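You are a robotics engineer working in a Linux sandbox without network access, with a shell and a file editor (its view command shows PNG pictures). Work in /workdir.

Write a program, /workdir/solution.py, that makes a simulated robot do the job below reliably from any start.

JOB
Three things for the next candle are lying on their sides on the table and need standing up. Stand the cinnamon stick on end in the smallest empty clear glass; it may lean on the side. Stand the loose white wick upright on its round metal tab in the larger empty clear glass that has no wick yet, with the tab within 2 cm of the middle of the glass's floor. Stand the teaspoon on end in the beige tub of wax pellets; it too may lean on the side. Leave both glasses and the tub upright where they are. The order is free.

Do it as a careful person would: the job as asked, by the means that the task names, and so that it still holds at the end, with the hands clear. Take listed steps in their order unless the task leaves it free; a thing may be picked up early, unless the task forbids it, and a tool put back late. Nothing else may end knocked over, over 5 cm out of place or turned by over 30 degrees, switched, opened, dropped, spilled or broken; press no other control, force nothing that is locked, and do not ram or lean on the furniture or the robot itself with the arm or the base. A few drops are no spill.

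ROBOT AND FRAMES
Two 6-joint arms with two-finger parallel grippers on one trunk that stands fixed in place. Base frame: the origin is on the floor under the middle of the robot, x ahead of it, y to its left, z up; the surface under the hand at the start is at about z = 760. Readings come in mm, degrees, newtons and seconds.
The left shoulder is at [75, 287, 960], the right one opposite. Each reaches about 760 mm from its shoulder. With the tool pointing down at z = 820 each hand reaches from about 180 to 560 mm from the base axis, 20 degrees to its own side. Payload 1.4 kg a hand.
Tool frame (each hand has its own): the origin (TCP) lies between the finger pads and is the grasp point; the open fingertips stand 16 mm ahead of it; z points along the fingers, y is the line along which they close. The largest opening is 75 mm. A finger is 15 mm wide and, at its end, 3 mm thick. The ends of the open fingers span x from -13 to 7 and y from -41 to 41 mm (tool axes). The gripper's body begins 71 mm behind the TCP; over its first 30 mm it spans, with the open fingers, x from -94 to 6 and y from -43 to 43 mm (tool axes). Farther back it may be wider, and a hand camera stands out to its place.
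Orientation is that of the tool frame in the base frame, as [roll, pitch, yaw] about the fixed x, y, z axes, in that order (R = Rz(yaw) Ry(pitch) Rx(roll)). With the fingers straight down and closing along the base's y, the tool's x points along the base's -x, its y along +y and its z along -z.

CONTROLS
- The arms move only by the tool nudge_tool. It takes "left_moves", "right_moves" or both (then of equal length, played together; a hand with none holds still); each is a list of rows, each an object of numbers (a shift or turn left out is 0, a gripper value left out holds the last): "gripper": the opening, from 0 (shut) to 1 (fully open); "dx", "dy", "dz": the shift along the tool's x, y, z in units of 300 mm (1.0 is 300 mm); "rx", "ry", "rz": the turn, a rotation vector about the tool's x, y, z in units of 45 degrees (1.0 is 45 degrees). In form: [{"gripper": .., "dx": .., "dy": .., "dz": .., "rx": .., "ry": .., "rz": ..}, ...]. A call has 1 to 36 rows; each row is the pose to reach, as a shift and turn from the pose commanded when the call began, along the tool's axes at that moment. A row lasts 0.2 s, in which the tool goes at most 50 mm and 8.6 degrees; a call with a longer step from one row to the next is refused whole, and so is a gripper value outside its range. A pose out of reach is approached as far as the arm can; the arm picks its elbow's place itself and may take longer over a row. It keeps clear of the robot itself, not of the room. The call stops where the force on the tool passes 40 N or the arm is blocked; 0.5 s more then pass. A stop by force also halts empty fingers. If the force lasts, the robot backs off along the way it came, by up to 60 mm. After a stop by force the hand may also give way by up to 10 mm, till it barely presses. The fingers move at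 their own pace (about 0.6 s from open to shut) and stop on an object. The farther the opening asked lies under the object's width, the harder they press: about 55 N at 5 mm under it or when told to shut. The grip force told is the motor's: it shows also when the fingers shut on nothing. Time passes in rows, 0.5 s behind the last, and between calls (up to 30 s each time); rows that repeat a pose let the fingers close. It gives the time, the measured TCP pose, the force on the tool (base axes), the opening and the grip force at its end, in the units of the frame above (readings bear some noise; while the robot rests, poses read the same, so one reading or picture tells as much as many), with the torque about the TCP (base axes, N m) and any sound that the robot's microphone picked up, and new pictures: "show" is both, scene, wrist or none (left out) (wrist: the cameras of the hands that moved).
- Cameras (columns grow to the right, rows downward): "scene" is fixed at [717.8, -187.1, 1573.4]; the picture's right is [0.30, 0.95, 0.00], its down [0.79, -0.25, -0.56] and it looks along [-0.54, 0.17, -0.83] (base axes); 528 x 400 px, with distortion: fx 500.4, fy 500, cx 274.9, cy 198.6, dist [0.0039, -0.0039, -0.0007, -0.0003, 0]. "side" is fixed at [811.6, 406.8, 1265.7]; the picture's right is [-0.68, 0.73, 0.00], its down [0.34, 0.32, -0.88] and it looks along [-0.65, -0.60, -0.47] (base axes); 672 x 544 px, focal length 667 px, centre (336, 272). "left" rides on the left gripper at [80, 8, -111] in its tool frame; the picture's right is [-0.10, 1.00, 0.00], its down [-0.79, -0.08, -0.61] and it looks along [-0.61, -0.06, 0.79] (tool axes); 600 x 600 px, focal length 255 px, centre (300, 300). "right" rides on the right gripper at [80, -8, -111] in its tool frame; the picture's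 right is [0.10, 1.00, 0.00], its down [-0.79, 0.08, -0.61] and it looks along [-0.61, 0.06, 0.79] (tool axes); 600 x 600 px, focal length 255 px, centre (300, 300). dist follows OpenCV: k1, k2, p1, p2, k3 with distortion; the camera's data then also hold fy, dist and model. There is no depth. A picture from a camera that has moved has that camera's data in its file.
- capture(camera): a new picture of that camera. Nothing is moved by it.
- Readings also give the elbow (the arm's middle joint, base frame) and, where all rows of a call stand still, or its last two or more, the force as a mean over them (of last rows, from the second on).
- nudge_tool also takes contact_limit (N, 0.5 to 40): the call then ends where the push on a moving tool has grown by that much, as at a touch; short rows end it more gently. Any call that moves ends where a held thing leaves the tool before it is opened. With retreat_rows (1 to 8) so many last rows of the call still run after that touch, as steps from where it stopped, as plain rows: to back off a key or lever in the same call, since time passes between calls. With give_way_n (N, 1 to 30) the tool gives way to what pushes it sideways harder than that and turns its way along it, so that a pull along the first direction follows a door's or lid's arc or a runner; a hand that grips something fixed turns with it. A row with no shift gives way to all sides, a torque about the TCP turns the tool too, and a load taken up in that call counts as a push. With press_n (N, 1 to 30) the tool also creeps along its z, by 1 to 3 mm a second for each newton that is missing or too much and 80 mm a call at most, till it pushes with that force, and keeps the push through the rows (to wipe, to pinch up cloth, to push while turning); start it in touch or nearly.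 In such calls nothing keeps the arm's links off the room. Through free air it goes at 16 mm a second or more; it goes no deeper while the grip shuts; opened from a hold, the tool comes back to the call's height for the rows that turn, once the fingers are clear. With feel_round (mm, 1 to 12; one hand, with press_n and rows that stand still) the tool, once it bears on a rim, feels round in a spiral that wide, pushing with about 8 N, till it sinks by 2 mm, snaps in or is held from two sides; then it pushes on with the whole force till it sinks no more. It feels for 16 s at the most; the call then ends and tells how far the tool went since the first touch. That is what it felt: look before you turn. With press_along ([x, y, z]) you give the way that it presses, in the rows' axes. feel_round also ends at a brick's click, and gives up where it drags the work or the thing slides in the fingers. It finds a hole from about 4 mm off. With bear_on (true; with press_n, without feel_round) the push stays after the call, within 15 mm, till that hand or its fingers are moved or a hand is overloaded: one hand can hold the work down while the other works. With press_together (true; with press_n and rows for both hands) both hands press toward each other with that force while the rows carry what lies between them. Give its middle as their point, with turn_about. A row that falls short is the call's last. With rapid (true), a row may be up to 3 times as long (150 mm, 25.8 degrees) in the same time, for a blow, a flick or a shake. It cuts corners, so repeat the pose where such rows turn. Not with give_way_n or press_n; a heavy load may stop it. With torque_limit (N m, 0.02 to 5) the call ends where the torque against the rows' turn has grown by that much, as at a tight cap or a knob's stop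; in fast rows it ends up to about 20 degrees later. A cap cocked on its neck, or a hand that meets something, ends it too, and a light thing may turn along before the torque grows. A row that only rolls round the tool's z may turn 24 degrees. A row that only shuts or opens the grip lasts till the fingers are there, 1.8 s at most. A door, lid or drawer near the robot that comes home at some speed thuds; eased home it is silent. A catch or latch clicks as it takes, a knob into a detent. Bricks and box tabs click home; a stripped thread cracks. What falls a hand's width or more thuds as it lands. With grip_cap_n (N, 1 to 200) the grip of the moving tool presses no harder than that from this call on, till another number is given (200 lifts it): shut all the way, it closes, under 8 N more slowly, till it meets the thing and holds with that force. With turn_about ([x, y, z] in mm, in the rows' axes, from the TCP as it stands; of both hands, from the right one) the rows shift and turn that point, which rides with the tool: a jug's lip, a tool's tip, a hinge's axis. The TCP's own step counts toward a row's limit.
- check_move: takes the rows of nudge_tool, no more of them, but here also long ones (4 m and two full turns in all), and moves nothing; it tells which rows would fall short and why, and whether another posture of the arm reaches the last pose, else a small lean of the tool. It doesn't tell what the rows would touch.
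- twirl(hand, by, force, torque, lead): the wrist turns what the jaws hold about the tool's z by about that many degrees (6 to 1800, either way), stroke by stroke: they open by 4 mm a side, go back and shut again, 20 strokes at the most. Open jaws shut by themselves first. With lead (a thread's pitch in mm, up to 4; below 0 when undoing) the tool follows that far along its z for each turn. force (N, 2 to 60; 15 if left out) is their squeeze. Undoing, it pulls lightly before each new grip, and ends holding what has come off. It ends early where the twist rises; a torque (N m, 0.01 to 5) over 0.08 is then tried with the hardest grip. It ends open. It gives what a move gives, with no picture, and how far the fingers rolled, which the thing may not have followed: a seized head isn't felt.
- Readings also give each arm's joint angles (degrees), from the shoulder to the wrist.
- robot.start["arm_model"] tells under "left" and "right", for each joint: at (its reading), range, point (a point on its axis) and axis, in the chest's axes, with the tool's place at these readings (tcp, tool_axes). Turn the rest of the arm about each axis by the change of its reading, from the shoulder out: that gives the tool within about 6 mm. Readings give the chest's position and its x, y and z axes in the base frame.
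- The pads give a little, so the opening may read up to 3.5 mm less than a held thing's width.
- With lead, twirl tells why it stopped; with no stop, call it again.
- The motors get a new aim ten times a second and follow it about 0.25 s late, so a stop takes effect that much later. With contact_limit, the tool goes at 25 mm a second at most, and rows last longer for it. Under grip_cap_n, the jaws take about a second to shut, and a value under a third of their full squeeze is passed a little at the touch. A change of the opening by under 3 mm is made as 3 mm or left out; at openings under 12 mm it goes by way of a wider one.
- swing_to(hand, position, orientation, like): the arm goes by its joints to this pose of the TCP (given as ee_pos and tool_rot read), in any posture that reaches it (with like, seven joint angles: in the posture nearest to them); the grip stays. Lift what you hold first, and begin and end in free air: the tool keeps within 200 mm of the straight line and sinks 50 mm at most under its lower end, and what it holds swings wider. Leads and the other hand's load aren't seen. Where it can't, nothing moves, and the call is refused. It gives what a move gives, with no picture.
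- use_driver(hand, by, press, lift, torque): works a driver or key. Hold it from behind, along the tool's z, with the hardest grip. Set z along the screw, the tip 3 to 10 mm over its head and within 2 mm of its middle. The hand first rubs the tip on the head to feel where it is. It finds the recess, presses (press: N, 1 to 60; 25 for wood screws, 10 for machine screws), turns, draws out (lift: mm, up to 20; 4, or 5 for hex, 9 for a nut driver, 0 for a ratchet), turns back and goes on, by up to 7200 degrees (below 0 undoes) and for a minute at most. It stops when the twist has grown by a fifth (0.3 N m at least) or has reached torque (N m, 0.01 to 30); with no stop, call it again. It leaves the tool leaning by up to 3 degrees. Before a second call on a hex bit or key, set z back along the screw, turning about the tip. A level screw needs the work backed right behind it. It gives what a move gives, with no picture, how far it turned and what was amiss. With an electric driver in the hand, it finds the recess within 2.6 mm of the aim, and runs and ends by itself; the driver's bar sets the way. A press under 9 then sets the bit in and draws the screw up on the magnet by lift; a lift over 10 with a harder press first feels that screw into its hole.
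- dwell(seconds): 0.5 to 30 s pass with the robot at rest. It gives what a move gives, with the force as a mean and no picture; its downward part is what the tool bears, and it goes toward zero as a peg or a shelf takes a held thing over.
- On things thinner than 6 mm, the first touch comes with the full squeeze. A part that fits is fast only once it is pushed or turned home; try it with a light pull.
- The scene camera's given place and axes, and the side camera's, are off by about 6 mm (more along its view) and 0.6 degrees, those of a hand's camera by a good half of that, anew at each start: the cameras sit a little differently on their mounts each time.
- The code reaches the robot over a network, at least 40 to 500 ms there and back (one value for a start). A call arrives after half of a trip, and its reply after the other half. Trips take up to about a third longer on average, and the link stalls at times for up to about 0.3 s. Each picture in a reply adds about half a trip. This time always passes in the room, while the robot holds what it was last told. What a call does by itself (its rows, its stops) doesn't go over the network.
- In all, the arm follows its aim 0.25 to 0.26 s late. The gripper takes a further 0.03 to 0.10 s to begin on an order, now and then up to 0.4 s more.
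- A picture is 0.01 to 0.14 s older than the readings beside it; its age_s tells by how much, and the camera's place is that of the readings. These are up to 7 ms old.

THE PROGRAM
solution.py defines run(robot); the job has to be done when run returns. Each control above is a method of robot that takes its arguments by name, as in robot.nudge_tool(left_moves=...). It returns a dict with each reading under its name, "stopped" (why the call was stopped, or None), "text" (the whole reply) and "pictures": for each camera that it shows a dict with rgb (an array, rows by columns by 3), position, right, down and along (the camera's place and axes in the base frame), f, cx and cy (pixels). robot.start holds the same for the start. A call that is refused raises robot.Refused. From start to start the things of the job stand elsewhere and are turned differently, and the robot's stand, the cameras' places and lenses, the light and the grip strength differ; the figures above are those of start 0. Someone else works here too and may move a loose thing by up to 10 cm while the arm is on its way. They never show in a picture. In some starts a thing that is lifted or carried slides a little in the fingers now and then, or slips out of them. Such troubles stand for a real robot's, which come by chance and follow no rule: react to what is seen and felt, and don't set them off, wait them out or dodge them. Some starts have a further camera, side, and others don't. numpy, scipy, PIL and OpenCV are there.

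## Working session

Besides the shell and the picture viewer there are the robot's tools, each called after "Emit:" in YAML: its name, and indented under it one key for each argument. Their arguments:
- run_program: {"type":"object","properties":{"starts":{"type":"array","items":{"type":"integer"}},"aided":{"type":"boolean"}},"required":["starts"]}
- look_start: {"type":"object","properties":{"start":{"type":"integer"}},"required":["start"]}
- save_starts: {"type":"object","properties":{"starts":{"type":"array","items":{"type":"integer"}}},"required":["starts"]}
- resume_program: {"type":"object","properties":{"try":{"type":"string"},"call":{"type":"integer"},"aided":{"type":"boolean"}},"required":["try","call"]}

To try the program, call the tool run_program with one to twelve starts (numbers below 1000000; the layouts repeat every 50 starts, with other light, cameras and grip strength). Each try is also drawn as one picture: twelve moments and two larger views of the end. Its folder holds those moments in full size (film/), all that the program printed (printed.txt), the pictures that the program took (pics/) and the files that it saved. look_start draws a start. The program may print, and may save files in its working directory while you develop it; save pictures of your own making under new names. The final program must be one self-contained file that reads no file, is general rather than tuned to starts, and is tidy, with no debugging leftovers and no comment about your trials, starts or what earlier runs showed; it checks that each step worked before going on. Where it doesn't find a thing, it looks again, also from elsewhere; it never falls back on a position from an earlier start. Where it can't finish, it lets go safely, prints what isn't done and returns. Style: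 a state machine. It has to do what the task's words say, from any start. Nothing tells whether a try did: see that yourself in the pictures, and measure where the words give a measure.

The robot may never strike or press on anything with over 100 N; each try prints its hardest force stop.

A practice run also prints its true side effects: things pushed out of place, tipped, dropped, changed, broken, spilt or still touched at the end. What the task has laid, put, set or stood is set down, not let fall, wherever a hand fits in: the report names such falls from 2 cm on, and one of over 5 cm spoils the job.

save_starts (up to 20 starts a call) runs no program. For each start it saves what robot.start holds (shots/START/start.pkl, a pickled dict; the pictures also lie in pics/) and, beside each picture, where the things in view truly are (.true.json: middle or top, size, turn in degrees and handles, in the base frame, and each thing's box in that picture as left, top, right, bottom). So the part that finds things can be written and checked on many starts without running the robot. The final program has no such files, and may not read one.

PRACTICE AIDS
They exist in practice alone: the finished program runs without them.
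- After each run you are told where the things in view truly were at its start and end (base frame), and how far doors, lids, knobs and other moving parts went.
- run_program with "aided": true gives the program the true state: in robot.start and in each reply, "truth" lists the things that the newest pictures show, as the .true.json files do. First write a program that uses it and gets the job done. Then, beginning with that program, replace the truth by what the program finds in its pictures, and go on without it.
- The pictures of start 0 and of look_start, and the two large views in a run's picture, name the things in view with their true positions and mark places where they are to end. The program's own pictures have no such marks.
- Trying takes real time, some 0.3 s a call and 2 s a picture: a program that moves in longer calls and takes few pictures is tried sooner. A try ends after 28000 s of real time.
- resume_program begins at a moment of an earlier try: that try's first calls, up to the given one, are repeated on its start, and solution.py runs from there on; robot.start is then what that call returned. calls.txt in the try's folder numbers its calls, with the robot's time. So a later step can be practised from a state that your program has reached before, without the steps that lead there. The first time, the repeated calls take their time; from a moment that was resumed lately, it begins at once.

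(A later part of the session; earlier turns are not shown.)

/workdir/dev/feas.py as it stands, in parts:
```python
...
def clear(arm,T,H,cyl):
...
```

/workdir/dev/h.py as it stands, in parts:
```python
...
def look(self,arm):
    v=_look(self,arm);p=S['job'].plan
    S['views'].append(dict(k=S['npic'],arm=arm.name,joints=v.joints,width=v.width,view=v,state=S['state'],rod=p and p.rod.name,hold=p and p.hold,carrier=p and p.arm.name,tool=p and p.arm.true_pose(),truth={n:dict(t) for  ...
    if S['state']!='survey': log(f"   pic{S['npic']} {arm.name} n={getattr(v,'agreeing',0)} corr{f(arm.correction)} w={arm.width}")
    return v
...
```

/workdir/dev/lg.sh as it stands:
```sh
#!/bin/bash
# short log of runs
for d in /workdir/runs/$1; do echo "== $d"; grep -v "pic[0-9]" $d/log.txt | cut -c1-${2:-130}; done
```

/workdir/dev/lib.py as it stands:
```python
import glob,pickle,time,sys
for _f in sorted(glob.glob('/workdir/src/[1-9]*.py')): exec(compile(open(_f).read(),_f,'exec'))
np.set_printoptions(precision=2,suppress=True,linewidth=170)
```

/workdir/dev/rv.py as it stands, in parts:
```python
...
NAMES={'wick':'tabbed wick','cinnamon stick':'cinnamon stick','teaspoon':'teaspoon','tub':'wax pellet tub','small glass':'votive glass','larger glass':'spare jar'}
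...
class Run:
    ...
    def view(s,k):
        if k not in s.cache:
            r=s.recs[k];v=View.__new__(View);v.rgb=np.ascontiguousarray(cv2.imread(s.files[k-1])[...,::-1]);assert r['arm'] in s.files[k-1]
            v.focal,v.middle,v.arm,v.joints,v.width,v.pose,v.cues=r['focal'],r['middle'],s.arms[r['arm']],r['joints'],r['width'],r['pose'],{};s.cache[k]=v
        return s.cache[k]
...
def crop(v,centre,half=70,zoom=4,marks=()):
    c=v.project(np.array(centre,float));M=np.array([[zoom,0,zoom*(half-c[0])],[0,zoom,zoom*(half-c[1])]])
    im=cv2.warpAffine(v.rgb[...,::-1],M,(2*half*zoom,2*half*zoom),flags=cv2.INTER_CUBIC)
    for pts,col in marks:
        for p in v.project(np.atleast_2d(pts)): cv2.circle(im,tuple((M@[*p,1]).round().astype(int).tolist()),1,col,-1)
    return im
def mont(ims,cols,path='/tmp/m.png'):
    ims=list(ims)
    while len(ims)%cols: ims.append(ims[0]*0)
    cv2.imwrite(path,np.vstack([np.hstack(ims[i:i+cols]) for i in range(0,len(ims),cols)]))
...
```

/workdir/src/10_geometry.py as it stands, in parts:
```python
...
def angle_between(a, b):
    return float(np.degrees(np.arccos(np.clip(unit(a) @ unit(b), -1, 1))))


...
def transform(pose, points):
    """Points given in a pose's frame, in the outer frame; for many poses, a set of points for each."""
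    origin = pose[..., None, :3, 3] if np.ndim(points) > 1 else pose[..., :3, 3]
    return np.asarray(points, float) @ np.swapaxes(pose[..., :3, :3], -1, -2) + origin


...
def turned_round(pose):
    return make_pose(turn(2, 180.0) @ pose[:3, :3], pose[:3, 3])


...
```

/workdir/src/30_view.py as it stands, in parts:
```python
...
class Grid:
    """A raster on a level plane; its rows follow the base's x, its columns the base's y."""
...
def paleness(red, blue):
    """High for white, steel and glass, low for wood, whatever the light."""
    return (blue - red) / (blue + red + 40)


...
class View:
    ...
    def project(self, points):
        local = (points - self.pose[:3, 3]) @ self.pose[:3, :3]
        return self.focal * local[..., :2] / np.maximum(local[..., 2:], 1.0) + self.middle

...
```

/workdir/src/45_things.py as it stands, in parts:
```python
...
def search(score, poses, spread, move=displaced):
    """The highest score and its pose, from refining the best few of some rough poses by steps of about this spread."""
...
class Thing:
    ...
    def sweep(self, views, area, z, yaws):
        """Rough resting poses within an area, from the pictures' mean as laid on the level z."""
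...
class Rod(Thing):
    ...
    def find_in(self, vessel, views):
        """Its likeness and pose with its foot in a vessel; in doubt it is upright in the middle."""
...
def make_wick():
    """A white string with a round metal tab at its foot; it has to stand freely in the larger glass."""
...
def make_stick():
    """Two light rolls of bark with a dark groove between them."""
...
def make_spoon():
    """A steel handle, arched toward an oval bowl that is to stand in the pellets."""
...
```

```bash
cd /workdir; for s in 23 28; do dev/lg.sh "012_start$s" 150; cat runs/012_start$s/printed.txt | tail -20; done; for d in runs/012_*; do tail -2 $d/log.txt | tr '\n' ' '; echo; done
```

```text
== /workdir/runs/012_start23
0s c0 r0m survey 
== /workdir/runs/012_start28
0s c0 r0m survey 
594s c325 r18m finish  cpu 86.410030501 
0s c0 r0m survey  
462s c273 r15m finish  cpu 64.600459349 
547s c263 r17m finish  cpu 59.936299975 
676s c336 r19m finish  cpu 83.611174729 
371s c204 r13m finish  cpu 45.742244495 
0s c0 r0m survey  
824s c440 r24m finish  cpu 145.342438527 
415s c246 r14m finish  cpu 62.65586899 
550s c283 r14m finish  cpu 91.912298328 
486s c234 r13m finish  cpu 81.991860803 
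695s c350 r28m finish  cpu 151.13058254 
```

```bash
cd /workdir && dev/lg.sh '012_start29' 125
```

```text
== /workdir/runs/012_start29
0s c0 r0m survey 
   small gl 0.49 [476.6 -12.2 760.0] err[0.7 -1.5]
   larger g 0.42 [613.1 -97.0 760.0] err[1.2 -1.3]
   tub 0.39 [480.4 158.9 760.0] err[0.5 -1.4]
   cinnamon 0.79 [314.5 5.2 765.0] err[0.6 -0.1 0.0] tilt 90.0 yaw -95 | true 0 85.0 [760.0, 769.0]
   wick 0.76 [359.9 -41.4 765.0] err[-0.0 -1.8 0.0] tilt 93.3 yaw -90 | true 93 -90.0 [755.0, 774.0]
   teaspoon 0.79 [303.3 123.8 767.0] err[-0.6 0.4 0.0] tilt 90.0 yaw 133 | true 0 133.0 [760.0, 774.0]
77s c38 r4m choose 
77s c38 r4m approach cinnamon stick left lean 0 bearing 0.0 lay [305.0 -5.0]
   cinnamon 0.76 [314.4 5.2 765.0] err[0.4 -0.1 0.0] tilt 90.0 yaw -94 | true 0 85.0 [760.0, 769.0]
   cinnamon 0.71 [314.2 5.3 765.0] err[0.3 -0.0 0.0] tilt 90.0 yaw -94 | true 0 85.0 [760.0, 769.0]
117s c44 r5m grasp 
   touch -0.1 steps 8 miss [-1.7 0.8 0.0 0.4 0.2 0.0]
   in hand [-16.5 -1.0 13.2] hold [-15.6 0.0 12.0] w 17.9 t 134.3 z 790.0 tilt 1
135s c56 r5m lay 
   touch -0.0 steps 8 miss [1.1 -1.3 0.1 -0.3 -0.1 -0.0]
   cinnamon 0.79 [304.9 -8.3 765.0] err[0.0 -1.6 0.0] tilt 90.0 yaw -105 | true 0 74.0 [760.0, 769.0]
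155s c71 r6m choose 
155s c71 r6m approach cinnamon stick left lean 20 bearing 310.0
   cinnamon 0.84 [305.4 -6.0 765.0] err[0.4 0.7 0.0] tilt 90.0 yaw -105 | true 0 74.0 [760.0, 769.0]
   cinnamon 0.87 [305.3 -5.8 765.0] err[0.4 0.9 0.0] tilt 90.0 yaw -105 | true 0 74.0 [760.0, 769.0]
169s c77 r6m grasp 
   touch 0.2 steps 7 miss [-2.1 -0.3 0.4 -0.6 0.8 -0.2]
   in hand [27.3 -1.0 25.4] hold [27.2 -0.0 23.5] w 18.0 t 186.0 z 857.0 tilt 2
187s c88 r6m carry 
196s c91 r7m align 
   !!SLID [27.7 3.6 25.6] hold [27.2 -0.0 23.5] w 18.0 t 198.9 z 896.0 tilt 92
   small gl 0.61 [476.7 -11.7 760.0] err[0.8 -1.0]
   hand 0.78 step [-1.1 2.9 1.0] err[-1.8 -2.9 1.4] tilt 0.9 yaw 109 | true 92 156.0 [849.0, 934.0]
206s c99 r7m lower 
   small gl 0.59 [477.2 -12.6 760.0] err[1.3 -1.9]
   hand 0.71 step [0.1 0.1 3.9] err[0.8 -1.7 1.9] tilt 3.8 yaw 132 | true 92 137.0 [779.0, 863.0]
   !!SLID [28.1 0.2 25.9] hold [26.2 0.0 26.5] w 18.0 t 213.1 z 821.0 tilt 95
   touch 1.9 steps 6 miss [0.8 -0.4 1.8 -0.7 -0.8 -0.1]
224s c113 r7m release 
232s c116 r8m inspect 
   inside 0.89 n1 err[-0.1 3.8 1.0] tilt 21.1 yaw -21 | true 118 125.0 [767.0, 845.0]
232s c117 r8m choose 
232s c117 r8m approach wick right lean 0 bearing 0.0 lay [380.0 -55.0]
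   wick 0.88 [359.8 -40.3 765.0] err[-0.1 -0.6 0.0] tilt 93.3 yaw -90 | true 93 -90.0 [755.0, 774.0]
   wick 0.93 [359.9 -40.1 765.0] err[-0.0 -0.4 0.0] tilt 93.3 yaw -90 | true 93 -90.0 [755.0, 774.0]
256s c124 r8m grasp 
   touch 0.0 steps 7 miss [-0.3 0.4 0.2 -0.2 -0.1 -0.0]
   in hand [13.4 0.8 14.7] hold [15.0 0.0 13.1] w 1.5 t 272.2 z 790.0 tilt 94
274s c137 r9m lay 
   touch 0.2 steps 8 miss [1.9 1.5 0.3 0.2 -0.4 0.0]
   wick 0.89 [382.1 -53.8 765.0] err[0.2 -0.1 0.0] tilt 93.3 yaw -45 | true 93 -14.0 [755.0, 775.0]
295s c152 r9m choose 
295s c152 r9m approach wick right lean 20 bearing 70.0
   wick 0.90 [382.6 -54.4 765.0] err[0.6 -0.7 0.0] tilt 93.3 yaw -45 | true 93 -14.0 [755.0, 775.0]
   wick 0.91 [382.7 -54.9 765.0] err[0.7 -1.2 0.0] tilt 93.3 yaw -45 | true 93 -14.0 [755.0, 775.0]
303s c158 r9m grasp 
   touch 0.8 steps 7 miss [0.1 -1.5 0.9 -0.6 -0.0 0.1]
   in hand [36.1 -1.5 34.6] hold [41.2 0.0 31.5] w 1.4 t 319.7 z 854.0 tilt 91
321s c169 r10m carry 
332s c173 r10m align 
   !!SLID [39.7 -1.6 32.8] hold [41.2 0.0 31.5] w 1.5 t 334.2 z 931.0 tilt 3
   larger g 0.59 [612.9 -97.4 760.0] err[1.0 -1.7]
   hand 0.81 step [-3.5 1.3 -1.9] err[-1.9 0.4 2.1] tilt 2.2 yaw 71 | true 3 40.0 [871.0, 992.0]
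338s c178 r10m lower 
   larger g 0.59 [612.9 -97.4 760.0] err[1.0 -1.7]
   hand 0.75 step [-0.6 0.5 -0.2] err[-0.6 0.6 2.3] tilt 0.4 yaw 6 | true 1 36.0 [780.0, 901.0]
   touch 1.5 steps 6 miss [2.2 1.5 2.1 0.3 -1.1 0.2]
354s c190 r11m release 
363s c193 r11m inspect 
   inside 0.90 n1 err[-1.4 0.4 0.7] tilt 1.9 yaw 5 | true 0 27.0 [767.0, 887.0]
   inside 0.82 n2 err[0.8 -0.4 0.2] tilt 0.7 yaw 67 | true 0 27.0 [767.0, 887.0]
367s c196 r11m choose 
367s c196 r11m approach teaspoon right lean 10 bearing 50.0
   teaspoon 0.86 [304.0 123.4 767.0] err[0.1 0.1 0.0] tilt 90.0 yaw 133 | true 0 133.0 [760.0, 774.0]
   teaspoon 0.88 [303.9 123.5 767.0] err[-0.0 0.1 0.0] tilt 90.0 yaw 133 | true 0 133.0 [760.0, 774.0]
383s c204 r11m grasp 
   touch 0.9 steps 9 miss [0.5 0.4 1.1 0.1 -0.1 -0.1]
   in hand [3.8 -7.2 106.0] hold [46.7 0.0 19.0] w 0.0 t 408.3 z 767.0 tilt 18
   MISHAP the right arm stopped in row 12 (right hand): the held thing left the tool; the commanded pose is now the measured 
408s c221 r12m recover 
410s c222 r12m survey 
   small gl 0.50 [477.3 -12.4 760.0] err[0.3 -0.7]
   larger g 0.49 [613.3 -97.2 760.0] err[1.4 -1.5]
   tub 0.44 [480.2 159.0 760.0] err[0.3 -1.3]
   wick 0.50 [321.5 87.4 765.0] err[-296.4 183.1 -62.0] tilt 93.3 yaw 125 | true 0 27.0 [767.0, 887.0]
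   teaspoon 0.68 [313.7 95.5 767.0] err[-0.3 0.2 0.0] tilt 90.0 yaw 127 | true 18 129.0 [756.0, 779.0]
486s c259 r14m choose 
486s c259 r14m approach wick left lean -30 bearing 0.0 lay [305.0 20.0]
   wick 0.55 [318.8 89.7 765.0] err[-299.1 185.4 -62.0] tilt 93.3 yaw 130 | true 0 27.0 [767.0, 887.0]
   wick 0.59 [321.3 86.5 765.0] err[-296.7 182.2 -62.0] tilt 93.3 yaw 128 | true 0 27.0 [767.0, 887.0]
509s c265 r14m grasp 
   touch 0.7 steps 7 miss [-0.4 0.1 0.9 0.1 0.1 0.2]
   !!MOVED teaspoon [314.0, 94.0, 767.0] -> [310.0, 100.0, 801.0] 131.0 133.0 between 523.8 525.7
   in hand [-280.0 121.1 108.6] hold [35.3 0.0 -4.2] w 2.0 t 525.7 z 827.0 tilt 0
   !!MOVED teaspoon [310.0, 100.0, 801.0] -> [314.0, 97.0, 811.0] 133.0 133.0 between 525.7 526.7
   !!SLID [-269.0 119.5 121.7] hold [35.3 0.0 -4.2] w 2.0 t 526.7 z 827.0 tilt 0
527s c277 r14m lay 
   !!MOVED teaspoon [314.0, 97.0, 811.0] -> [310.0, 65.0, 767.0] 133.0 132.0 between 526.7 528.4
   !!SLID [-209.6 189.9 113.9] hold [35.3 0.0 -4.2] w 0.0 t 528.4 z 827.0 tilt 0
   MISHAP the left arm stopped in row 4 (left hand): the held thing left the tool; the commanded pose is now the measured one
528s c278 r14m recover 
530s c279 r14m survey 
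   small gl 0.42 [476.6 -12.5 760.0] err[-0.3 -0.8]
   larger g 0.46 [613.3 -97.2 760.0] err[1.4 -1.5]
   tub 0.40 [480.7 159.0 760.0] err[0.7 -1.3]
   wick 0.47 [318.4 57.5 765.0] err[-299.6 153.2 -62.0] tilt 93.3 yaw 130 | true 0 27.0 [767.0, 887.0]
   teaspoon 0.72 [309.5 65.7 767.0] err[-0.4 0.4 0.0] tilt 90.0 yaw 132 | true 0 132.0 [760.0, 774.0]
585s c308 r16m choose 
585s c308 r16m approach wick right lean 12 bearing 0.0 lay [305.0 -5.0]
   wick 0.63 [344.9 -29.8 765.0] err[-273.0 65.9 -62.0] tilt 93.3 yaw 89 | true 0 27.0 [767.0, 887.0]
616s c313 r17m choose 
616s c313 r17m approach teaspoon left lean 0 bearing 0.0 lay [305.0 120.0]
   teaspoon 0.79 [310.9 65.0 767.0] err[0.9 -0.3 0.0] tilt 90.0 yaw 131 | true 0 132.0 [760.0, 774.0]
   teaspoon 0.75 [310.2 65.3 767.0] err[0.2 -0.0 0.0] tilt 90.0 yaw 131 | true 0 132.0 [760.0, 774.0]
642s c320 r17m grasp 
   touch -0.5 steps 8 miss [-0.6 0.4 -0.3 0.1 -0.0 -0.2]
   in hand [3.5 -1.2 10.2] hold [4.0 0.0 10.0] w 5.8 t 658.2 z 794.0 tilt 2
659s c332 r18m lay 
   touch -0.0 steps 4 miss [-0.5 0.7 -0.0 0.3 0.2 -0.2]
   teaspoon 0.85 [304.7 119.5 767.0] err[-0.2 -0.8 0.0] tilt 90.0 yaw 75 | true 0 74.0 [760.0, 774.0]
676s c343 r18m choose 
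676s c343 r18m approach teaspoon left lean 20 bearing 280.0
   teaspoon 0.88 [304.5 120.0 767.0] err[-0.4 -0.3 0.0] tilt 90.0 yaw 75 | true 0 74.0 [760.0, 774.0]
   teaspoon 0.91 [305.6 121.7 767.0] err[0.7 1.4 0.0] tilt 90.0 yaw 76 | true 0 74.0 [760.0, 774.0]
684s c349 r18m grasp 
   touch 0.4 steps 7 miss [-0.2 2.0 0.5 0.6 0.1 0.2]
   in hand [41.0 0.5 27.5] hold [44.8 -0.0 27.8] w 7.7 t 701.1 z 861.0 tilt 6
702s c360 r19m carry 
   !!SLID [38.7 -1.1 31.1] hold [44.8 -0.0 27.8] w 7.7 t 709.3 z 964.0 tilt 94
713s c364 r19m align 
   tub 0.58 [480.1 158.9 760.0] err[0.2 -1.4]
   hand 0.84 step [-1.8 5.1 -2.1] err[0.8 1.1 -5.2] tilt 1.9 yaw -10 | true 94 -18.0 [880.0, 1020.0]
722s c372 r19m lower 
   tub 0.58 [480.2 158.9 760.0] err[0.3 -1.4]
   hand 0.83 step [0.1 -0.3 -1.2] err[-0.5 -0.5 -5.1] tilt 1.2 yaw -11 | true 92 -25.0 [842.0, 982.0]
   !!SLID [39.2 0.9 27.6] hold [43.1 -0.0 32.5] w 7.8 t 736.7 z 860.0 tilt 90
   touch -3.5 steps 15 miss [0.7 -0.5 -3.5 -0.3 -0.5 -0.0]
755s c397 r21m release 
764s c400 r22m inspect 
   inside 0.91 n1 err[1.0 -2.9 5.1] tilt 3.1 yaw 139 | true 87 174.0 [775.0, 915.0]
764s c401 r22m choose 
764s c401 r22m approach wick right lean 25 bearing 30.0
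   wick 0.56 [343.0 -22.1 765.0] err[-275.0 73.6 -62.0] tilt 93.3 yaw 90 | true 0 27.0 [767.0, 887.0]
   wick 0.56 [343.1 -23.0 765.0] err[-274.8 72.7 -62.0] tilt 93.3 yaw 90 | true 0 27.0 [767.0, 887.0]
779s c408 r23m grasp 
   touch 1.1 steps 7 miss [0.6 1.2 1.4 0.5 0.1 -0.0]
   in hand [-38.2 277.8 29.7] hold [39.4 0.0 35.4] w 0.0 t 800.8 z 827.0 tilt 0
   !!SLID [-44.5 276.7 38.3] hold [39.4 0.0 35.4] w 0.0 t 801.8 z 827.0 tilt 0
   hand 0.28 step [-10.1 1.7 -2.3] err[-276.6 63.6 38.4] tilt 90.6 yaw 90 | true 0 27.0 [767.0, 887.0]
   MISHAP the wick did not come along
802s c425 r24m recover 
802s c425 r24m put_back 
802s c425 r24m lay 
   !!SLID [-81.0 261.4 -37.3] hold [39.4 0.0 35.4] w 0.0 t 804.9 z 827.0 tilt 0
   !!SLID [-58.9 256.7 -71.3] hold [39.4 0.0 35.4] w 0.0 t 806.8 z 827.0 tilt 0
   !!SLID [-58.3 258.6 -75.8] hold [39.4 0.0 35.4] w 0.0 t 807.8 z 827.0 tilt 0
   !!SLID [-56.2 260.7 -78.3] hold [39.4 0.0 35.4] w 0.0 t 810.1 z 827.0 tilt 0
   !!SLID [-52.7 261.1 -83.6] hold [39.4 0.0 35.4] w 0.0 t 813.8 z 827.0 tilt 0
   touch 0.4 steps 8 miss [-0.1 1.1 0.5 0.9 0.4 -0.2]
   wick 0.56 [342.9 -20.7 765.0] err[-275.0 75.0 -62.0] tilt 93.3 yaw 90 | true 0 27.0 [767.0, 887.0]
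824s c440 r24m survey 
824s c440 r24m finish 
cpu 145.342438527
```

```bash
cd /workdir && ls -la --time-style=full-iso runs/012_start23 runs/012_start28 | head -40; ls runs/012_start23/pics | wc -l; tail -3 runs/012_start23/calls.txt; for d in runs/012_*; do echo $d $(stat -c %y $d/pics/000_left.png $d/log.txt $d/film.png | cut -c12-19); done; free -m; cat /sys/fs/cgroup/memory.max /sys/fs/cgroup/memory.events 2>/dev/null
```

```text
runs/012_start23:
total 1660
drwxr-xr-x  4 agent agent    4096 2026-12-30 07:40:15.683212060 +0000 .
drwxr-xr-x 40 agent agent    4096 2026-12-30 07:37:41.175218999 +0000 ..
-rw-r--r--  1 agent agent     739 1970-01-01 00:00:00.000000000 +0000 calls.txt
drwxr-xr-x  2 agent agent    4096 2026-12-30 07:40:15.251212079 +0000 film
-rw-r--r--  1 agent agent 1667531 1970-01-01 00:00:00.000000000 +0000 film.png
-rw-r--r--  1 agent agent      18 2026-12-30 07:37:41.067219004 +0000 log.txt
drwxr-xr-x  2 agent agent    4096 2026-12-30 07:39:02.661907217 +0000 pics
-rw-r--r--  1 agent agent       0 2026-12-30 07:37:40.419086639 +0000 printed.txt
-rw-r--r--  1 agent agent      63 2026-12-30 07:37:40.109157660 +0000 solution.py

runs/012_start28:
total 1740
drwxr-xr-x  4 agent agent    4096 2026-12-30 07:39:49.531213234 +0000 .
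drwxr-xr-x 40 agent agent    4096 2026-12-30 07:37:41.175218999 +0000 ..
-rw-r--r--  1 agent agent     739 1970-01-01 00:00:00.000000000 +0000 calls.txt
drwxr-xr-x  2 agent agent    4096 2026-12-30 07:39:49.091213254 +0000 film
-rw-r--r--  1 agent agent 1752796 1970-01-01 00:00:00.000000000 +0000 film.png
-rw-r--r--  1 agent agent      18 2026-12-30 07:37:14.227220209 +0000 log.txt
drwxr-xr-x  2 agent agent    4096 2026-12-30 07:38:36.068079597 +0000 pics
-rw-r--r--  1 agent agent       0 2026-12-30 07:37:13.418895806 +0000 printed.txt
-rw-r--r--  1 agent agent      63 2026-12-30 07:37:13.134717545 +0000 solution.py
40
36 79.7 s nudge_tool
37 79.9 s capture
38 82.4 s nudge_tool
runs/012_start22 00:00:00 07:56:26 00:00:00
runs/012_start23 00:00:00 07:37:41 00:00:00
runs/012_start24 00:00:00 07:52:51 00:00:00
runs/012_start25 00:00:00 07:55:29 00:00:00
runs/012_start26 00:00:00 07:57:15 00:00:00
runs/012_start27 00:00:00 07:51:35 00:00:00
runs/012_start28 00:00:00 07:37:14 00:00:00
runs/012_start29 00:00:00 08:01:08 00:00:00
runs/012_start30 00:00:00 07:51:01 00:00:00
runs/012_start31 00:00:00 07:51:31 00:00:00
runs/012_start32 00:00:00 07:49:51 00:00:00
runs/012_start33 00:00:00 08:05:51 00:00:00
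               total        used        free      shared  buff/cache   available
Mem:            3984         266        3809          13          65        3718
Swap:              0           0           0
```

```bash
cd /workdir && dev/lg.sh '012_start31' 125 | sed -n '8,200p' | grep -v choose | head -75; dev/lg.sh '012_start32' 125 | head -32
```

```text
   teaspoon 0.81 [388.6 294.9 767.0] err[-1.1 0.7 0.0] tilt 90.0 yaw 153 | true 0 155.0 [760.0, 774.0]
82s c38 r4m approach cinnamon stick left lean 0 bearing 0.0 lay [355.0 120.0]
   cinnamon 0.86 [387.8 124.6 765.0] err[0.9 -1.7 0.0] tilt 90.0 yaw 128 | true 0 -51.0 [760.0, 769.0]
   cinnamon 0.87 [387.8 124.5 765.0] err[0.9 -1.7 0.0] tilt 90.0 yaw 128 | true 0 -51.0 [760.0, 769.0]
120s c44 r5m grasp 
   touch -1.6 steps 8 miss [-0.1 0.9 -1.3 0.1 0.1 -0.1]
   in hand [10.9 -0.1 12.2] hold [9.6 0.0 12.0] w 17.8 t 138.3 z 792.0 tilt 1
140s c56 r5m lay 
   touch -0.9 steps 5 miss [0.3 0.2 -0.9 0.0 -0.2 -0.1]
   cinnamon 0.84 [354.6 119.3 765.0] err[0.8 -2.1 0.0] tilt 90.0 yaw 120 | true 0 -60.0 [760.0, 769.0]
156s c67 r5m approach cinnamon stick right lean 20 bearing 50.0
   cinnamon 0.80 [354.4 120.0 765.0] err[0.5 -1.4 0.0] tilt 90.0 yaw 120 | true 0 -60.0 [760.0, 769.0]
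   cinnamon 0.88 [354.3 120.3 765.0] err[0.4 -1.1 0.0] tilt 90.0 yaw 119 | true 0 -60.0 [760.0, 769.0]
170s c74 r6m grasp 
   touch 0.1 steps 8 miss [0.5 1.1 0.2 0.4 -0.2 -0.1]
   in hand [26.8 -0.3 25.4] hold [27.2 0.0 23.5] w 18.1 t 192.4 z 853.0 tilt 2
194s c89 r6m carry 
203s c92 r6m align 
   small gl 0.57 [525.2 28.2 760.0] err[0.8 -1.3]
   hand 0.91 step [-0.4 1.2 -1.9] err[0.6 -0.7 -1.0] tilt 2.2 yaw 49 | true 94 -131.0 [851.0, 936.0]
216s c102 r7m lower 
   small gl 0.54 [526.0 29.1 760.0] err[1.6 -0.4]
   hand 0.89 step [-0.5 1.1 1.0] err[2.3 0.5 -0.6] tilt 0.9 yaw -123 | true 92 -132.0 [782.0, 866.0]
   touch -1.2 steps 7 miss [1.6 1.2 -1.1 0.7 -0.9 -0.0]
235s c116 r7m release 
243s c119 r7m inspect 
   inside 0.91 n1 err[-7.8 8.4 -1.8] tilt 10.8 yaw 35 | true 112 -82.0 [767.0, 849.0]
243s c120 r7m approach wick left lean 20 bearing 300.0
   wick 0.89 [412.5 7.1 765.0] err[0.2 -1.0 0.0] tilt 93.3 yaw -90 | true 93 -90.0 [755.0, 774.0]
   wick 0.86 [412.4 6.8 765.0] err[0.1 -1.3 0.0] tilt 93.3 yaw -90 | true 93 -90.0 [755.0, 774.0]
259s c127 r8m grasp 
   touch -0.3 steps 7 miss [-0.6 0.6 -0.2 0.1 0.3 -0.0]
   in hand [39.3 1.9 32.5] hold [41.2 0.0 31.5] w 1.4 t 282.0 z 861.0 tilt 93
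283s c143 r8m carry 
292s c146 r8m align 
   larger g 0.56 [500.9 -149.1 760.0] err[1.4 -1.8]
   hand 0.48 step [-3.1 -1.2 -4.2] err[-3.1 0.1 0.7] tilt 4.2 yaw -60 | true 0 -17.0 [872.0, 993.0]
304s c155 r9m lower 
   larger g 0.57 [500.8 -149.0 760.0] err[1.3 -1.7]
   hand 0.78 step [-1.1 1.6 3.7] err[-1.1 -1.7 1.4] tilt 3.6 yaw 119 | true 4 -17.0 [779.0, 900.0]
   touch 12.8 steps 4 miss [0.4 -0.1 12.8 -0.5 -0.4 -0.0]
   MISHAP the wick did not get down in the larger glass
323s c169 r9m recover 
   !!SLID [82.9 1.1 70.7] hold [37.0 -0.0 32.0] w 0.0 t 325.0 z 822.0 tilt 32
   MISHAP the left arm stopped in row 6 (left hand): the held thing left the tool; the commanded pose is now the measured one
325s c170 r9m recover 
325s c170 r9m survey 
   small gl 0.53 [526.1 28.5 760.0] err[0.7 -1.1]
   larger g 0.43 [500.4 -149.1 760.0] err[0.9 -1.7]
   tub 0.46 [533.5 205.9 760.0] err[0.3 -1.6]
   wick 0.60 [400.3 291.5 765.0] err[-109.1 456.9 -57.0] tilt 93.3 yaw 151 | true 32 -12.0 [765.0, 878.0]
   teaspoon 0.78 [388.3 294.8 767.0] err[-1.4 0.6 0.0] tilt 90.0 yaw 153 | true 0 155.0 [760.0, 774.0]
408s c208 r11m approach teaspoon left lean -6 bearing 0.0 lay [305.0 270.0]
   teaspoon 0.84 [388.7 296.5 767.0] err[-1.0 2.2 0.0] tilt 90.0 yaw 155 | true 0 155.0 [760.0, 774.0]
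   teaspoon 0.84 [390.7 294.8 767.0] err[1.0 0.6 0.0] tilt 90.0 yaw 155 | true 0 155.0 [760.0, 774.0]
435s c214 r12m grasp 
   touch -1.5 steps 8 miss [-0.7 -0.1 -1.3 0.0 -0.0 0.1]
   in hand [18.3 -0.8 8.3] hold [17.6 0.0 8.5] w 6.5 t 454.2 z 797.0 tilt 2
455s c227 r12m lay 
   touch -1.2 steps 5 miss [-0.1 -0.9 -1.2 -0.1 -0.1 -0.3]
   teaspoon 0.81 [305.0 268.7 767.0] err[0.4 -0.9 0.0] tilt 90.0 yaw 89 | true 0 90.0 [760.0, 774.0]
473s c238 r13m approach wick left lean -24 bearing 0.0 lay [405.0 295.0]
   wick 0.56 [390.5 340.5 765.0] err[-118.9 505.9 -57.0] tilt 93.3 yaw 91 | true 32 -12.0 [765.0, 878.0]
488s c243 r13m approach wick left lean 20 bearing 300.0
   wick 0.58 [391.1 338.3 765.0] err[-118.3 503.7 -57.0] tilt 93.3 yaw 90 | true 32 -12.0 [765.0, 878.0]
   wick 0.60 [390.9 354.2 765.0] err[-118.5 519.6 -57.0] tilt 93.3 yaw 90 | true 32 -12.0 [765.0, 878.0]
501s c250 r13m approach wick left lean 15 bearing 310.0
   wick 0.61 [391.1 354.3 765.0] err[-118.3 519.6 -57.0] tilt 93.3 yaw 90 | true 32 -12.0 [765.0, 878.0]
   wick 0.60 [390.8 354.9 765.0] err[-118.6 520.3 -57.0] tilt 93.3 yaw 90 | true 32 -12.0 [765.0, 878.0]
508s c256 r13m grasp 
   touch -0.3 steps 8 miss [1.1 0.1 -0.2 0.1 -0.1 -0.2]
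   in hand [-465.1 121.2 -104.7] hold [42.7 -0.0 27.5] w 0.8 t 532.9 z 822.0 tilt 32
   !!SLID [-468.2 118.8 -89.9] hold [42.7 -0.0 27.5] w 0.8 t 534.0 z 822.0 tilt 32
   hand 0.14 step [-8.6 -1.6 -4.0] err[-119.8 512.8 49.4] tilt 89.4 yaw 90 | true 32 -12.0 [765.0, 878.0]
   MISHAP the wick did not come along
== /workdir/runs/012_start32
0s c0 r0m survey 
   small gl 0.42 [642.5 -74.6 760.0] err[1.3 -1.4]
   larger g 0.40 [529.2 -247.7 760.0] err[0.9 -2.3]
   tub 0.26 [630.9 107.4 760.0] err[0.8 -1.4]
   cinnamon 0.76 [450.6 -133.1 765.0] err[-0.3 -1.7 0.0] tilt 90.0 yaw -32 | true 0 -33.0 [760.0, 769.0]
   wick 0.74 [512.5 -94.0 765.0] err[0.1 -1.4 0.0] tilt 93.3 yaw -89 | true 93 -90.0 [755.0, 774.0]
   teaspoon 0.88 [500.6 208.6 767.0] err[-0.4 3.3 0.0] tilt 90.0 yaw 91 | true 0 91.0 [760.0, 774.0]
76s c38 r4m choose 
76s c38 r4m approach cinnamon stick right lean 20 bearing 20.0
   cinnamon 0.85 [449.8 -131.9 765.0] err[-1.1 -0.6 0.0] tilt 90.0 yaw -32 | true 0 -33.0 [760.0, 769.0]
   cinnamon 0.87 [450.3 -132.4 765.0] err[-0.6 -1.1 0.0] tilt 90.0 yaw -32 | true 0 -33.0 [760.0, 769.0]
117s c44 r5m grasp 
   touch -0.4 steps 8 miss [1.0 1.2 -0.3 0.1 -0.4 0.1]
   in hand [24.7 -2.2 26.3] hold [27.2 0.0 23.5] w 18.0 t 139.2 z 857.0 tilt 5
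140s c61 r5m carry 
   !!SLID [24.8 2.6 29.1] hold [27.2 0.0 23.5] w 18.0 t 146.6 z 921.0 tilt 100
150s c64 r5m align 
   small gl 0.15 REJ [644.4 -76.7 760.0] err[3.2 -3.6]
   MISHAP the small glass is not where it was
153s c67 r5m recover 
155s c68 r5m put_back 
155s c68 r5m lay 
   !!SLID [24.6 -0.8 30.7] hold [27.2 0.0 23.5] w 18.0 t 161.7 z 906.0 tilt 76
   !!SLID [22.4 -1.0 27.6] hold [27.2 0.0 23.5] w 18.0 t 169.7 z 770.0 tilt 8
   !!SLID [24.2 -1.1 24.1] hold [27.2 0.0 23.5] w 18.0 t 175.7 z 765.0 tilt 1
   touch -0.2 steps 8 miss [1.8 -2.1 -0.2 -0.9 -0.4 0.4]
   cinnamon 0.79 [456.6 -155.8 765.0] err[-0.6 -0.6 0.0] tilt 90.0 yaw -60 | true 0 -60.0 [760.0, 769.0]
182s c83 r6m survey 
   small gl 0.47 [642.7 -74.4 760.0] err[1.5 -1.3]
   larger g 0.39 [529.1 -247.5 760.0] err[0.9 -2.0]
   tub 0.30 [631.0 107.3 760.0] err[0.9 -1.4]
```

```bash
cd /workdir && dev/lg.sh '012_start33' 120 | grep -v choose | grep -n -B7 -A14 MISHAP | cut -d- -f2- | head -64; dev/lg.sh '012_start26' 120 | grep -v choose | grep -B9 -A6 MISHAP; grep -h MOVED runs/012_*/log.txt | cut -c1-120 | head -30
```

```text
   tub 0.45 [480.0 230.1 760.0] err[0.2 -1.7]
   hand 0.81 step [0.2 -1.3 -0.4] err[-1.5 -1.6 -1.5] tilt 0.6 yaw -57 | true 91 20.0 [877.0, 1017.0]
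410s c216 r11m lower 
   tub 0.42 [480.5 230.1 760.0] err[0.6 -1.7]
   hand 0.71 step [-0.3 0.9 1.2] err[-0.3 -1.2 -1.5] tilt 1.4 yaw 138 | true 91 45.0 [838.0, 979.0]
   !!SLID [45.9 -0.8 13.5] hold [46.7 -0.0 18.6] w 7.9 t 423.1 z 850.0 tilt 89
   !!SLID [31.0 -2.1 27.5] hold [46.7 -0.0 18.6] w 0.0 t 430.0 z 846.0 tilt 84
74:   MISHAP the left arm stopped in row 3 (left hand): the held thing left the tool; the commanded pose is now the measure
430s c229 r13m recover 
430s c229 r13m survey 
   small gl 0.53 [518.1 22.4 760.0] err[1.0 -1.3]
   larger g 0.51 [551.9 -76.6 760.0] err[1.1 -1.2]
   tub 0.46 [480.1 230.1 760.0] err[0.2 -1.7]
   wick 0.47 [463.5 4.2 765.0] err[-89.2 81.6 -62.0] tilt 93.3 yaw 93 | true 0 -51.0 [767.0, 887.0]
   teaspoon 0.43 REJ [720.4 400.6 767.0] err[235.6 179.8 -79.0] tilt 90.0 yaw 20 | true 83 107.0 [775.0, 917.0]
   inside 0.25 n16 err[22.0 -175.6 -9.3] tilt 7.3 yaw -10 | true 83 107.0 [775.0, 917.0]
   inside 0.22 n16 err[64.4 -299.3 -10.5] tilt 2.2 yaw -178 | true 83 107.0 [775.0, 917.0]
   inside 0.46 n16 err[-36.1 49.2 -7.8] tilt 12.2 yaw 35 | true 83 107.0 [775.0, 917.0]
514s c267 r17m approach wick right lean 30 bearing 0.0 lay [405.0 -5.0]
   wick 0.61 [466.0 81.9 765.0] err[-86.7 159.4 -62.0] tilt 93.3 yaw 90 | true 0 -51.0 [767.0, 887.0]
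547s c272 r18m approach wick right lean 12 bearing 0.0 lay [430.0 45.0]
   wick 0.64 [465.7 107.7 765.0] err[-87.1 185.1 -62.0] tilt 93.3 yaw 91 | true 0 -51.0 [767.0, 887.0]
-
   wick 0.64 [465.8 107.6 765.0] err[-87.0 185.0 -62.0] tilt 93.3 yaw 91 | true 0 -51.0 [767.0, 887.0]
   wick 0.66 [465.9 107.3 765.0] err[-86.9 184.7 -62.0] tilt 93.3 yaw 90 | true 0 -51.0 [767.0, 887.0]
593s c293 r22m grasp 
   touch 1.1 steps 7 miss [-0.2 -0.6 1.2 -0.3 0.1 -0.1]
   in hand [148.1 -96.5 -47.0] hold [-18.1 1.8 23.6] w 0.0 t 613.0 z 827.0 tilt 0
   !!SLID [155.3 -90.2 -34.4] hold [-18.1 1.8 23.6] w 0.0 t 614.2 z 827.0 tilt 0
   hand 0.16 step [-12.9 5.0 4.3] err[-88.0 197.5 -20.3] tilt 88.4 yaw 90 | true 0 -51.0 [767.0, 887.0]
101:   MISHAP the wick did not come along
614s c308 r24m recover 
   !!SLID [175.9 -70.9 21.9] hold [-18.1 1.8 23.6] w 0.0 t 617.1 z 827.0 tilt 0
617s c309 r24m put_back 
617s c309 r24m lay 
   !!SLID [131.0 -98.9 26.5] hold [-18.1 1.8 23.6] w 0.0 t 620.4 z 827.0 tilt 0
   !!SLID [131.6 -116.2 -1.8] hold [-18.1 1.8 23.6] w 0.0 t 621.9 z 827.0 tilt 0
   !!SLID [111.1 -134.7 -39.4] hold [-18.1 1.8 23.6] w 0.0 t 623.8 z 827.0 tilt 0
   !!SLID [110.9 -134.1 -44.1] hold [-18.1 1.8 23.6] w 0.0 t 628.8 z 827.0 tilt 0
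   !!SLID [107.7 -138.2 -49.9] hold [-18.1 1.8 23.6] w 0.0 t 631.4 z 827.0 tilt 0
   touch -2.9 steps 5 miss [-0.7 -1.3 -2.9 -0.4 0.1 -0.0]
   wick 0.65 [464.8 86.9 765.0] err[-87.9 164.4 -62.0] tilt 93.3 yaw 91 | true 0 -51.0 [767.0, 887.0]
636s c321 r26m survey 
   small gl 0.48 [518.2 22.4 760.0] err[1.1 -1.3]
   larger g 0.48 [552.1 -76.8 760.0] err[1.3 -1.3]
   inside 0.87 n1 err[0.4 -12.6 -0.4] tilt 19.4 yaw 6 | true 117 -31.0 [767.0, 846.0]
210s c93 r7m approach wick left lean 6 bearing 0.0 lay [405.0 -55.0]
   wick 0.69 [410.5 -42.1 765.0] err[0.4 -2.4 0.0] tilt 93.3 yaw -90 | true 93 -90.0 [755.0, 774.0]
   wick 0.66 [410.5 -38.2 765.0] err[0.4 1.5 0.0] tilt 93.3 yaw -89 | true 93 -90.0 [755.0, 774.0]
232s c100 r7m grasp 
   touch 3.0 steps 4 miss [0.6 -0.2 3.4 -0.2 -0.3 0.0]
   in hand [-19.4 2.5 49.6] hold [-20.7 0.0 16.0] w 0.0 t 251.6 z 765.0 tilt 93
   !!SLID [-16.1 1.0 57.0] hold [-20.7 0.0 16.0] w 0.0 t 252.8 z 765.0 tilt 93
   hand 0.32 step [10.2 11.9 -29.3] err[-0.9 10.0 27.9] tilt 122.2 yaw -89 | true 93 -164.0 [754.0, 775.0]
   MISHAP the wick did not come along
253s c114 r7m recover 
   !!SLID [-5.6 2.9 122.9] hold [-20.7 0.0 16.0] w 0.0 t 256.3 z 765.0 tilt 93
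256s c115 r7m put_back 
256s c115 r7m lay 
   !!SLID [-19.9 7.7 63.9] hold [-20.7 0.0 16.0] w 0.0 t 258.9 z 765.0 tilt 93
   !!SLID [-22.9 0.5 42.4] hold [-20.7 0.0 16.0] w 0.0 t 260.8 z 765.0 tilt 93
   !!MOVED tabbed wick [411.0, -40.0, 765.0] -> [460.0, -50.0, 765.0] -164.0 157.0 between 268.9 270.8
   !!MOVED teaspoon [314.0, 94.0, 767.0] -> [310.0, 100.0, 801.0] 131.0 133.0 between 523.8 525.7
   !!MOVED teaspoon [310.0, 100.0, 801.0] -> [314.0, 97.0, 811.0] 133.0 133.0 between 525.7 526.7
   !!MOVED teaspoon [314.0, 97.0, 811.0] -> [310.0, 65.0, 767.0] 133.0 132.0 between 526.7 528.4
   !!MOVED tabbed wick [360.0, 10.0, 765.0] -> [363.0, 9.0, 765.0] -90.0 -12.0 between 282.1 284.8
   !!MOVED teaspoon [309.0, 267.0, 767.0] -> [307.0, 199.0, 767.0] 140.0 141.0 between 359.2 362.4
```

```bash
cd /workdir
cat >> dev/rv.py <<'EOF'
def surveys(R):
    out=[];last=None
    for k,r in R.recs.items():
        if r['state']=='survey':
            if last!='survey' or (r['arm']=='left' and R.recs[k-1]['arm']=='right'): out.append([])
            out[-1].append(k)
        last=r['state']
    return out
def truth_of(R,ks,name):
    for k in ks:
        t=R.recs[k]['truth'].get(NAMES[name])
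        if t: return transform(R.GI,t['centre']),t
    return None,None
EOF
cat > dev/t22.py <<'EOF'
"""true and false likeness of lying rods, for candidate cues"""
from rv import *
cv2.setNumThreads(1)
def mk(k): return lambda r,b: paleness(r,b)+k*np.log(b+30)
CUES={'k0':(paleness,0.06),'k.3':(mk(.3),0.09),'k.6':(mk(.6),0.12)}
def cands(rod,V,area):
    poses=rod.sweep(V,area,TABLE_Z+rod.rest[2,3]+1,np.arange(0,360,3.0))
    sc=partial(rod.likeness,views=V)
    return [search(sc,[p,turned_round(p)],[2,2,0,0,0,1.5]) for p in poses]
for name in sys.argv[1:]:
    R=Run(name)
    groups=[('S',g) for g in surveys(R)[:2]]+[('n',[k]) for k,r in R.recs.items() if r['state']=='approach' and r['rod']=='wick'][:4]
    for kind,g in groups:
        c,t=truth_of(R,g,'wick');V=[R.view(k) for k in g];out=[]
        for cn,(cue,con) in CUES.items():
            rod=make_wick();rod.look.cue=cue;rod.look.contrast=con
            area=WORK_AREA if kind=='S' else Grid(*((m-130,m+130) for m in R.recs[g[0]]['known']['wick'][:2,3]))
            cs=cands(rod,V,area);d=[np.linalg.norm(p[:3,3]-c) if c is not None else 999 for l,p in cs]
            tr=max([l for (l,p),x in zip(cs,d) if x<8],default=0);fa=max([(l,p) for (l,p),x in zip(cs,d) if x>60],default=(0,np.eye(4)),key=score_of)
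            out.append(f"{tr:.2f}/{fa[0]:.2f}@{fa[1][0,3]:3.0f},{fa[1][1,3]:4.0f}")
        print(name[-2:],kind,g[0],' | '.join(out),flush=True);R.cache.clear()
EOF
(python3 dev/t22.py 012_start22 012_start24 012_start25 012_start26 012_start27 > /tmp/a.txt &  python3 dev/t22.py 012_start29 012_start30 012_start31 012_start32 012_start33 > /tmp/b.txt; wait); cat /tmp/a.txt /tmp/b.txt
```

```text
22 S 1 0.78/0.42@320, 173 | 0.78/0.50@308, 180 | 0.78/0.50@308, 180
22 n 26 0.88/0.53@462,  23 | 0.87/0.63@462,  24 | 0.86/0.65@462,  23
22 n 27 0.92/0.58@461, -28 | 0.92/0.67@460, -28 | 0.91/0.69@461, -28
22 n 29 0.88/0.48@217, -27 | 0.87/0.52@223,  20 | 0.87/0.54@223,  20
22 n 30 0.90/0.43@460, -69 | 0.85/0.60@223,  -4 | 0.85/0.59@223,  -4
24 S 1 0.85/0.63@373, 234 | 0.84/0.63@373, 238 | 0.84/0.61@373, 236
24 n 29 0.86/0.48@514,  57 | 0.79/0.63@514,  58 | 0.79/0.64@515,  50
24 n 30 0.85/0.55@513,  56 | 0.84/0.67@514,  57 | 0.85/0.69@514,  49
25 S 1 0.79/0.54@343, 303 | 0.79/0.55@343, 301 | 0.79/0.55@343, 301
25 n 26 0.70/0.49@513,  76 | 0.78/0.65@514,  78 | 0.80/0.68@395,  79
25 n 27 0.64/0.51@513,  69 | 0.73/0.68@513,  77 | 0.76/0.70@513,  77
25 n 29 0.87/0.51@268,   8 | 0.88/0.48@275,  69 | 0.87/0.50@275,  69
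25 n 30 0.90/0.00@  0,   0 | 0.88/0.53@276,  70 | 0.87/0.58@276,  22
26 S 1 0.79/0.55@325, 180 | 0.80/0.52@326, 178 | 0.80/0.53@512,  47
26 S 27 0.79/0.50@325, 180 | 0.78/0.53@319, 195 | 0.79/0.53@319, 195
26 n 23 0.76/0.62@513,  26 | 0.81/0.71@513,  26 | 0.81/0.73@514,  26
26 n 24 0.73/0.61@512,  17 | 0.79/0.67@513,  15 | 0.81/0.68@394,  20
26 n 43 0.92/0.64@513,  22 | 0.92/0.74@394, -61 | 0.92/0.76@394, -61
26 n 44 0.93/0.00@  0,   0 | 0.93/0.72@395, -45 | 0.93/0.74@395, -45
27 S 1 0.82/0.58@357, 288 | 0.82/0.61@356, 287 | 0.82/0.60@356, 287
27 n 23 0.87/0.49@512,  59 | 0.82/0.63@512,  64 | 0.82/0.65@512,  64
27 n 24 0.88/0.58@511,  67 | 0.84/0.70@512,  74 | 0.84/0.72@512,  74
29 S 1 0.76/0.42@300, 129 | 0.78/0.44@299, 129 | 0.78/0.43@299, 129
29 S 38 0.00/0.50@322,  87 | 0.00/0.51@322,  87 | 0.00/0.53@462,  46
29 n 26 0.88/0.57@344,  18 | 0.87/0.00@  0,   0 | 0.86/0.00@  0,   0
29 n 27 0.93/0.00@  0,   0 | 0.93/0.60@463, -79 | 0.93/0.60@463, -73
29 n 29 0.90/0.00@  0,   0 | 0.90/0.00@  0,   0 | 0.90/0.00@  0,   0
29 n 30 0.91/0.00@  0,   0 | 0.91/0.64@463, -80 | 0.90/0.65@463, -80
30 S 1 0.79/0.49@309, 289 | 0.78/0.50@312, 299 | 0.78/0.52@299, 268
30 n 26 0.84/0.00@  0,   0 | 0.79/0.67@413, -25 | 0.78/0.69@413, -25
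30 n 27 0.90/0.65@412,  28 | 0.82/0.71@413, -25 | 0.82/0.73@413, -25
31 S 1 0.84/0.50@393, 297 | 0.83/0.50@390, 112 | 0.82/0.52@390, 112
31 S 31 0.00/0.60@400, 291 | 0.00/0.52@391, 298 | 0.00/0.53@515,  72
31 n 26 0.89/0.51@396,  68 | 0.84/0.61@397,  74 | 0.82/0.67@516,  74
31 n 27 0.86/0.55@515,  73 | 0.85/0.68@516,  73 | 0.85/0.71@515,  73
31 n 50 0.00/0.61@391, 340 | 0.00/0.64@389, 341 | 0.00/0.66@389, 341
31 n 51 0.00/0.62@391, 339 | 0.00/0.64@282, 411 | 0.00/0.67@282, 411
32 S 1 0.74/0.63@504, 201 | 0.75/0.67@504, 194 | 0.76/0.67@504, 195
32 S 22 0.76/0.57@504, 205 | 0.77/0.68@503, 195 | 0.78/0.69@503, 196
33 S 1 0.83/0.56@320, 261 | 0.81/0.53@320, 261 | 0.79/0.50@319, 260
33 S 40 0.00/0.47@464,   4 | 0.00/0.54@464,  81 | 0.00/0.56@464,  11
33 n 26 0.85/0.59@464,  44 | 0.81/0.68@464,  44 | 0.81/0.70@464,  45
33 n 27 0.84/0.65@464,  71 | 0.84/0.75@464,  75 | 0.85/0.77@464,  75
33 n 56 0.00/0.61@466,  82 | 0.00/0.71@348, -11 | 0.00/0.73@348, -13
33 n 57 0.00/0.66@466,  75 | 0.00/0.71@347,  69 | 0.00/0.73@347,  68
```

```bash
cd /workdir && cat > dev/t23.py <<'EOF'
"""in-vessel likeness on survey views"""
from rv import *
cv2.setNumThreads(1)
for name in sys.argv[1:]:
    R=Run(name)
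    for g in surveys(R)[1:3]:
        V=[R.view(k) for k in g];rods=[make_stick(),make_wick(),make_spoon()]
        for r in rods: r.vessel.pose=R.recs[g[0]]['known'][r.vessel.name]
        for r in rods:
            c,t=truth_of(R,g,r.name);out=[]
            for o in rods:
                l,P=r.find_in(o.vessel,V);inside=np.linalg.norm(c[:2]-o.vessel.pose[:2,3])<o.vessel.radius
                out.append(f"{'*' if inside else ' '}{l:.2f}"+(f" {(P[:3,3]-c).round(0)} tilt {angle_between(P[:3,0],-UP):.0f}/{t['tilt']}" if inside else ''))
            print(name[-2:],g[0],r.name[:5],' | '.join(out),flush=True)
        R.cache.clear()
EOF
(python3 dev/t23.py 012_start29 012_start26 > /tmp/a.txt &  python3 dev/t23.py 012_start31 012_start33 > /tmp/b.txt; wait); cat /tmp/a.txt /tmp/b.txt
cat > dev/v6.py <<'EOF'
"""crops of one survey round a thing: v6.py run survey_no name"""
from rv import *
R=Run(sys.argv[1]);g=surveys(R)[int(sys.argv[2])];c,t=truth_of(R,g,sys.argv[3]);ims=[]
for k in g:
    v=R.view(k);p=v.project(c)
    if 10<p[0]<590 and 10<p[1]<400: ims.append(crop(v,c,half=70,zoom=2))
mont(ims[:12],4)
EOF
rm -f /tmp/m.png; python3 dev/v6.py 012_start31 1 wick
```

```text
29 38 cinna *0.25 [ 1. -0.  2.] tilt 23/118 |  0.24 |  0.38
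29 38 wick  0.22 | *0.53 [ 0. -1.  1.] tilt 1/0 |  0.42
29 38 teasp  0.20 |  0.27 |  0.29
29 56 cinna *0.21 [ 5.  1. -4.] tilt 30/118 |  0.25 |  0.48
29 56 wick  0.22 | *0.60 [-0. -2.  2.] tilt 2/0 |  0.40
29 56 teasp  0.19 |  0.32 |  0.37
26 27 cinna *0.13 [-4. -5. -0.] tilt 23/117 |  0.11 |  0.39
26 27 wick  0.22 |  0.25 |  0.37
26 27 teasp  0.18 |  0.20 |  0.28
31 31 cinna *0.26 [-12.   1.  -4.] tilt 23/112 |  0.13 |  0.38
31 31 wick  0.26 | *0.42 [ 0.  0. -2.] tilt 32/32 |  0.41
31 31 teasp  0.28 |  0.19 |  0.30
33 40 cinna *0.42 [-3. -5.  1.] tilt 1/90 |  0.20 |  0.44
33 40 wick  0.26 | *0.61 [-0. -1.  1.] tilt 1/0 |  0.45
33 40 teasp  0.25 |  0.22 | *0.45 [-41.  47. -11.] tilt 8/83
33 64 cinna *0.37 [-2. -5.  1.] tilt 1/90 |  0.23 |  0.53
33 64 wick  0.26 | *0.58 [-1. -1.  2.] tilt 1/0 |  0.47
33 64 teasp  0.21 |  0.24 | *0.48 [16. -9.  9.] tilt 21/80
```

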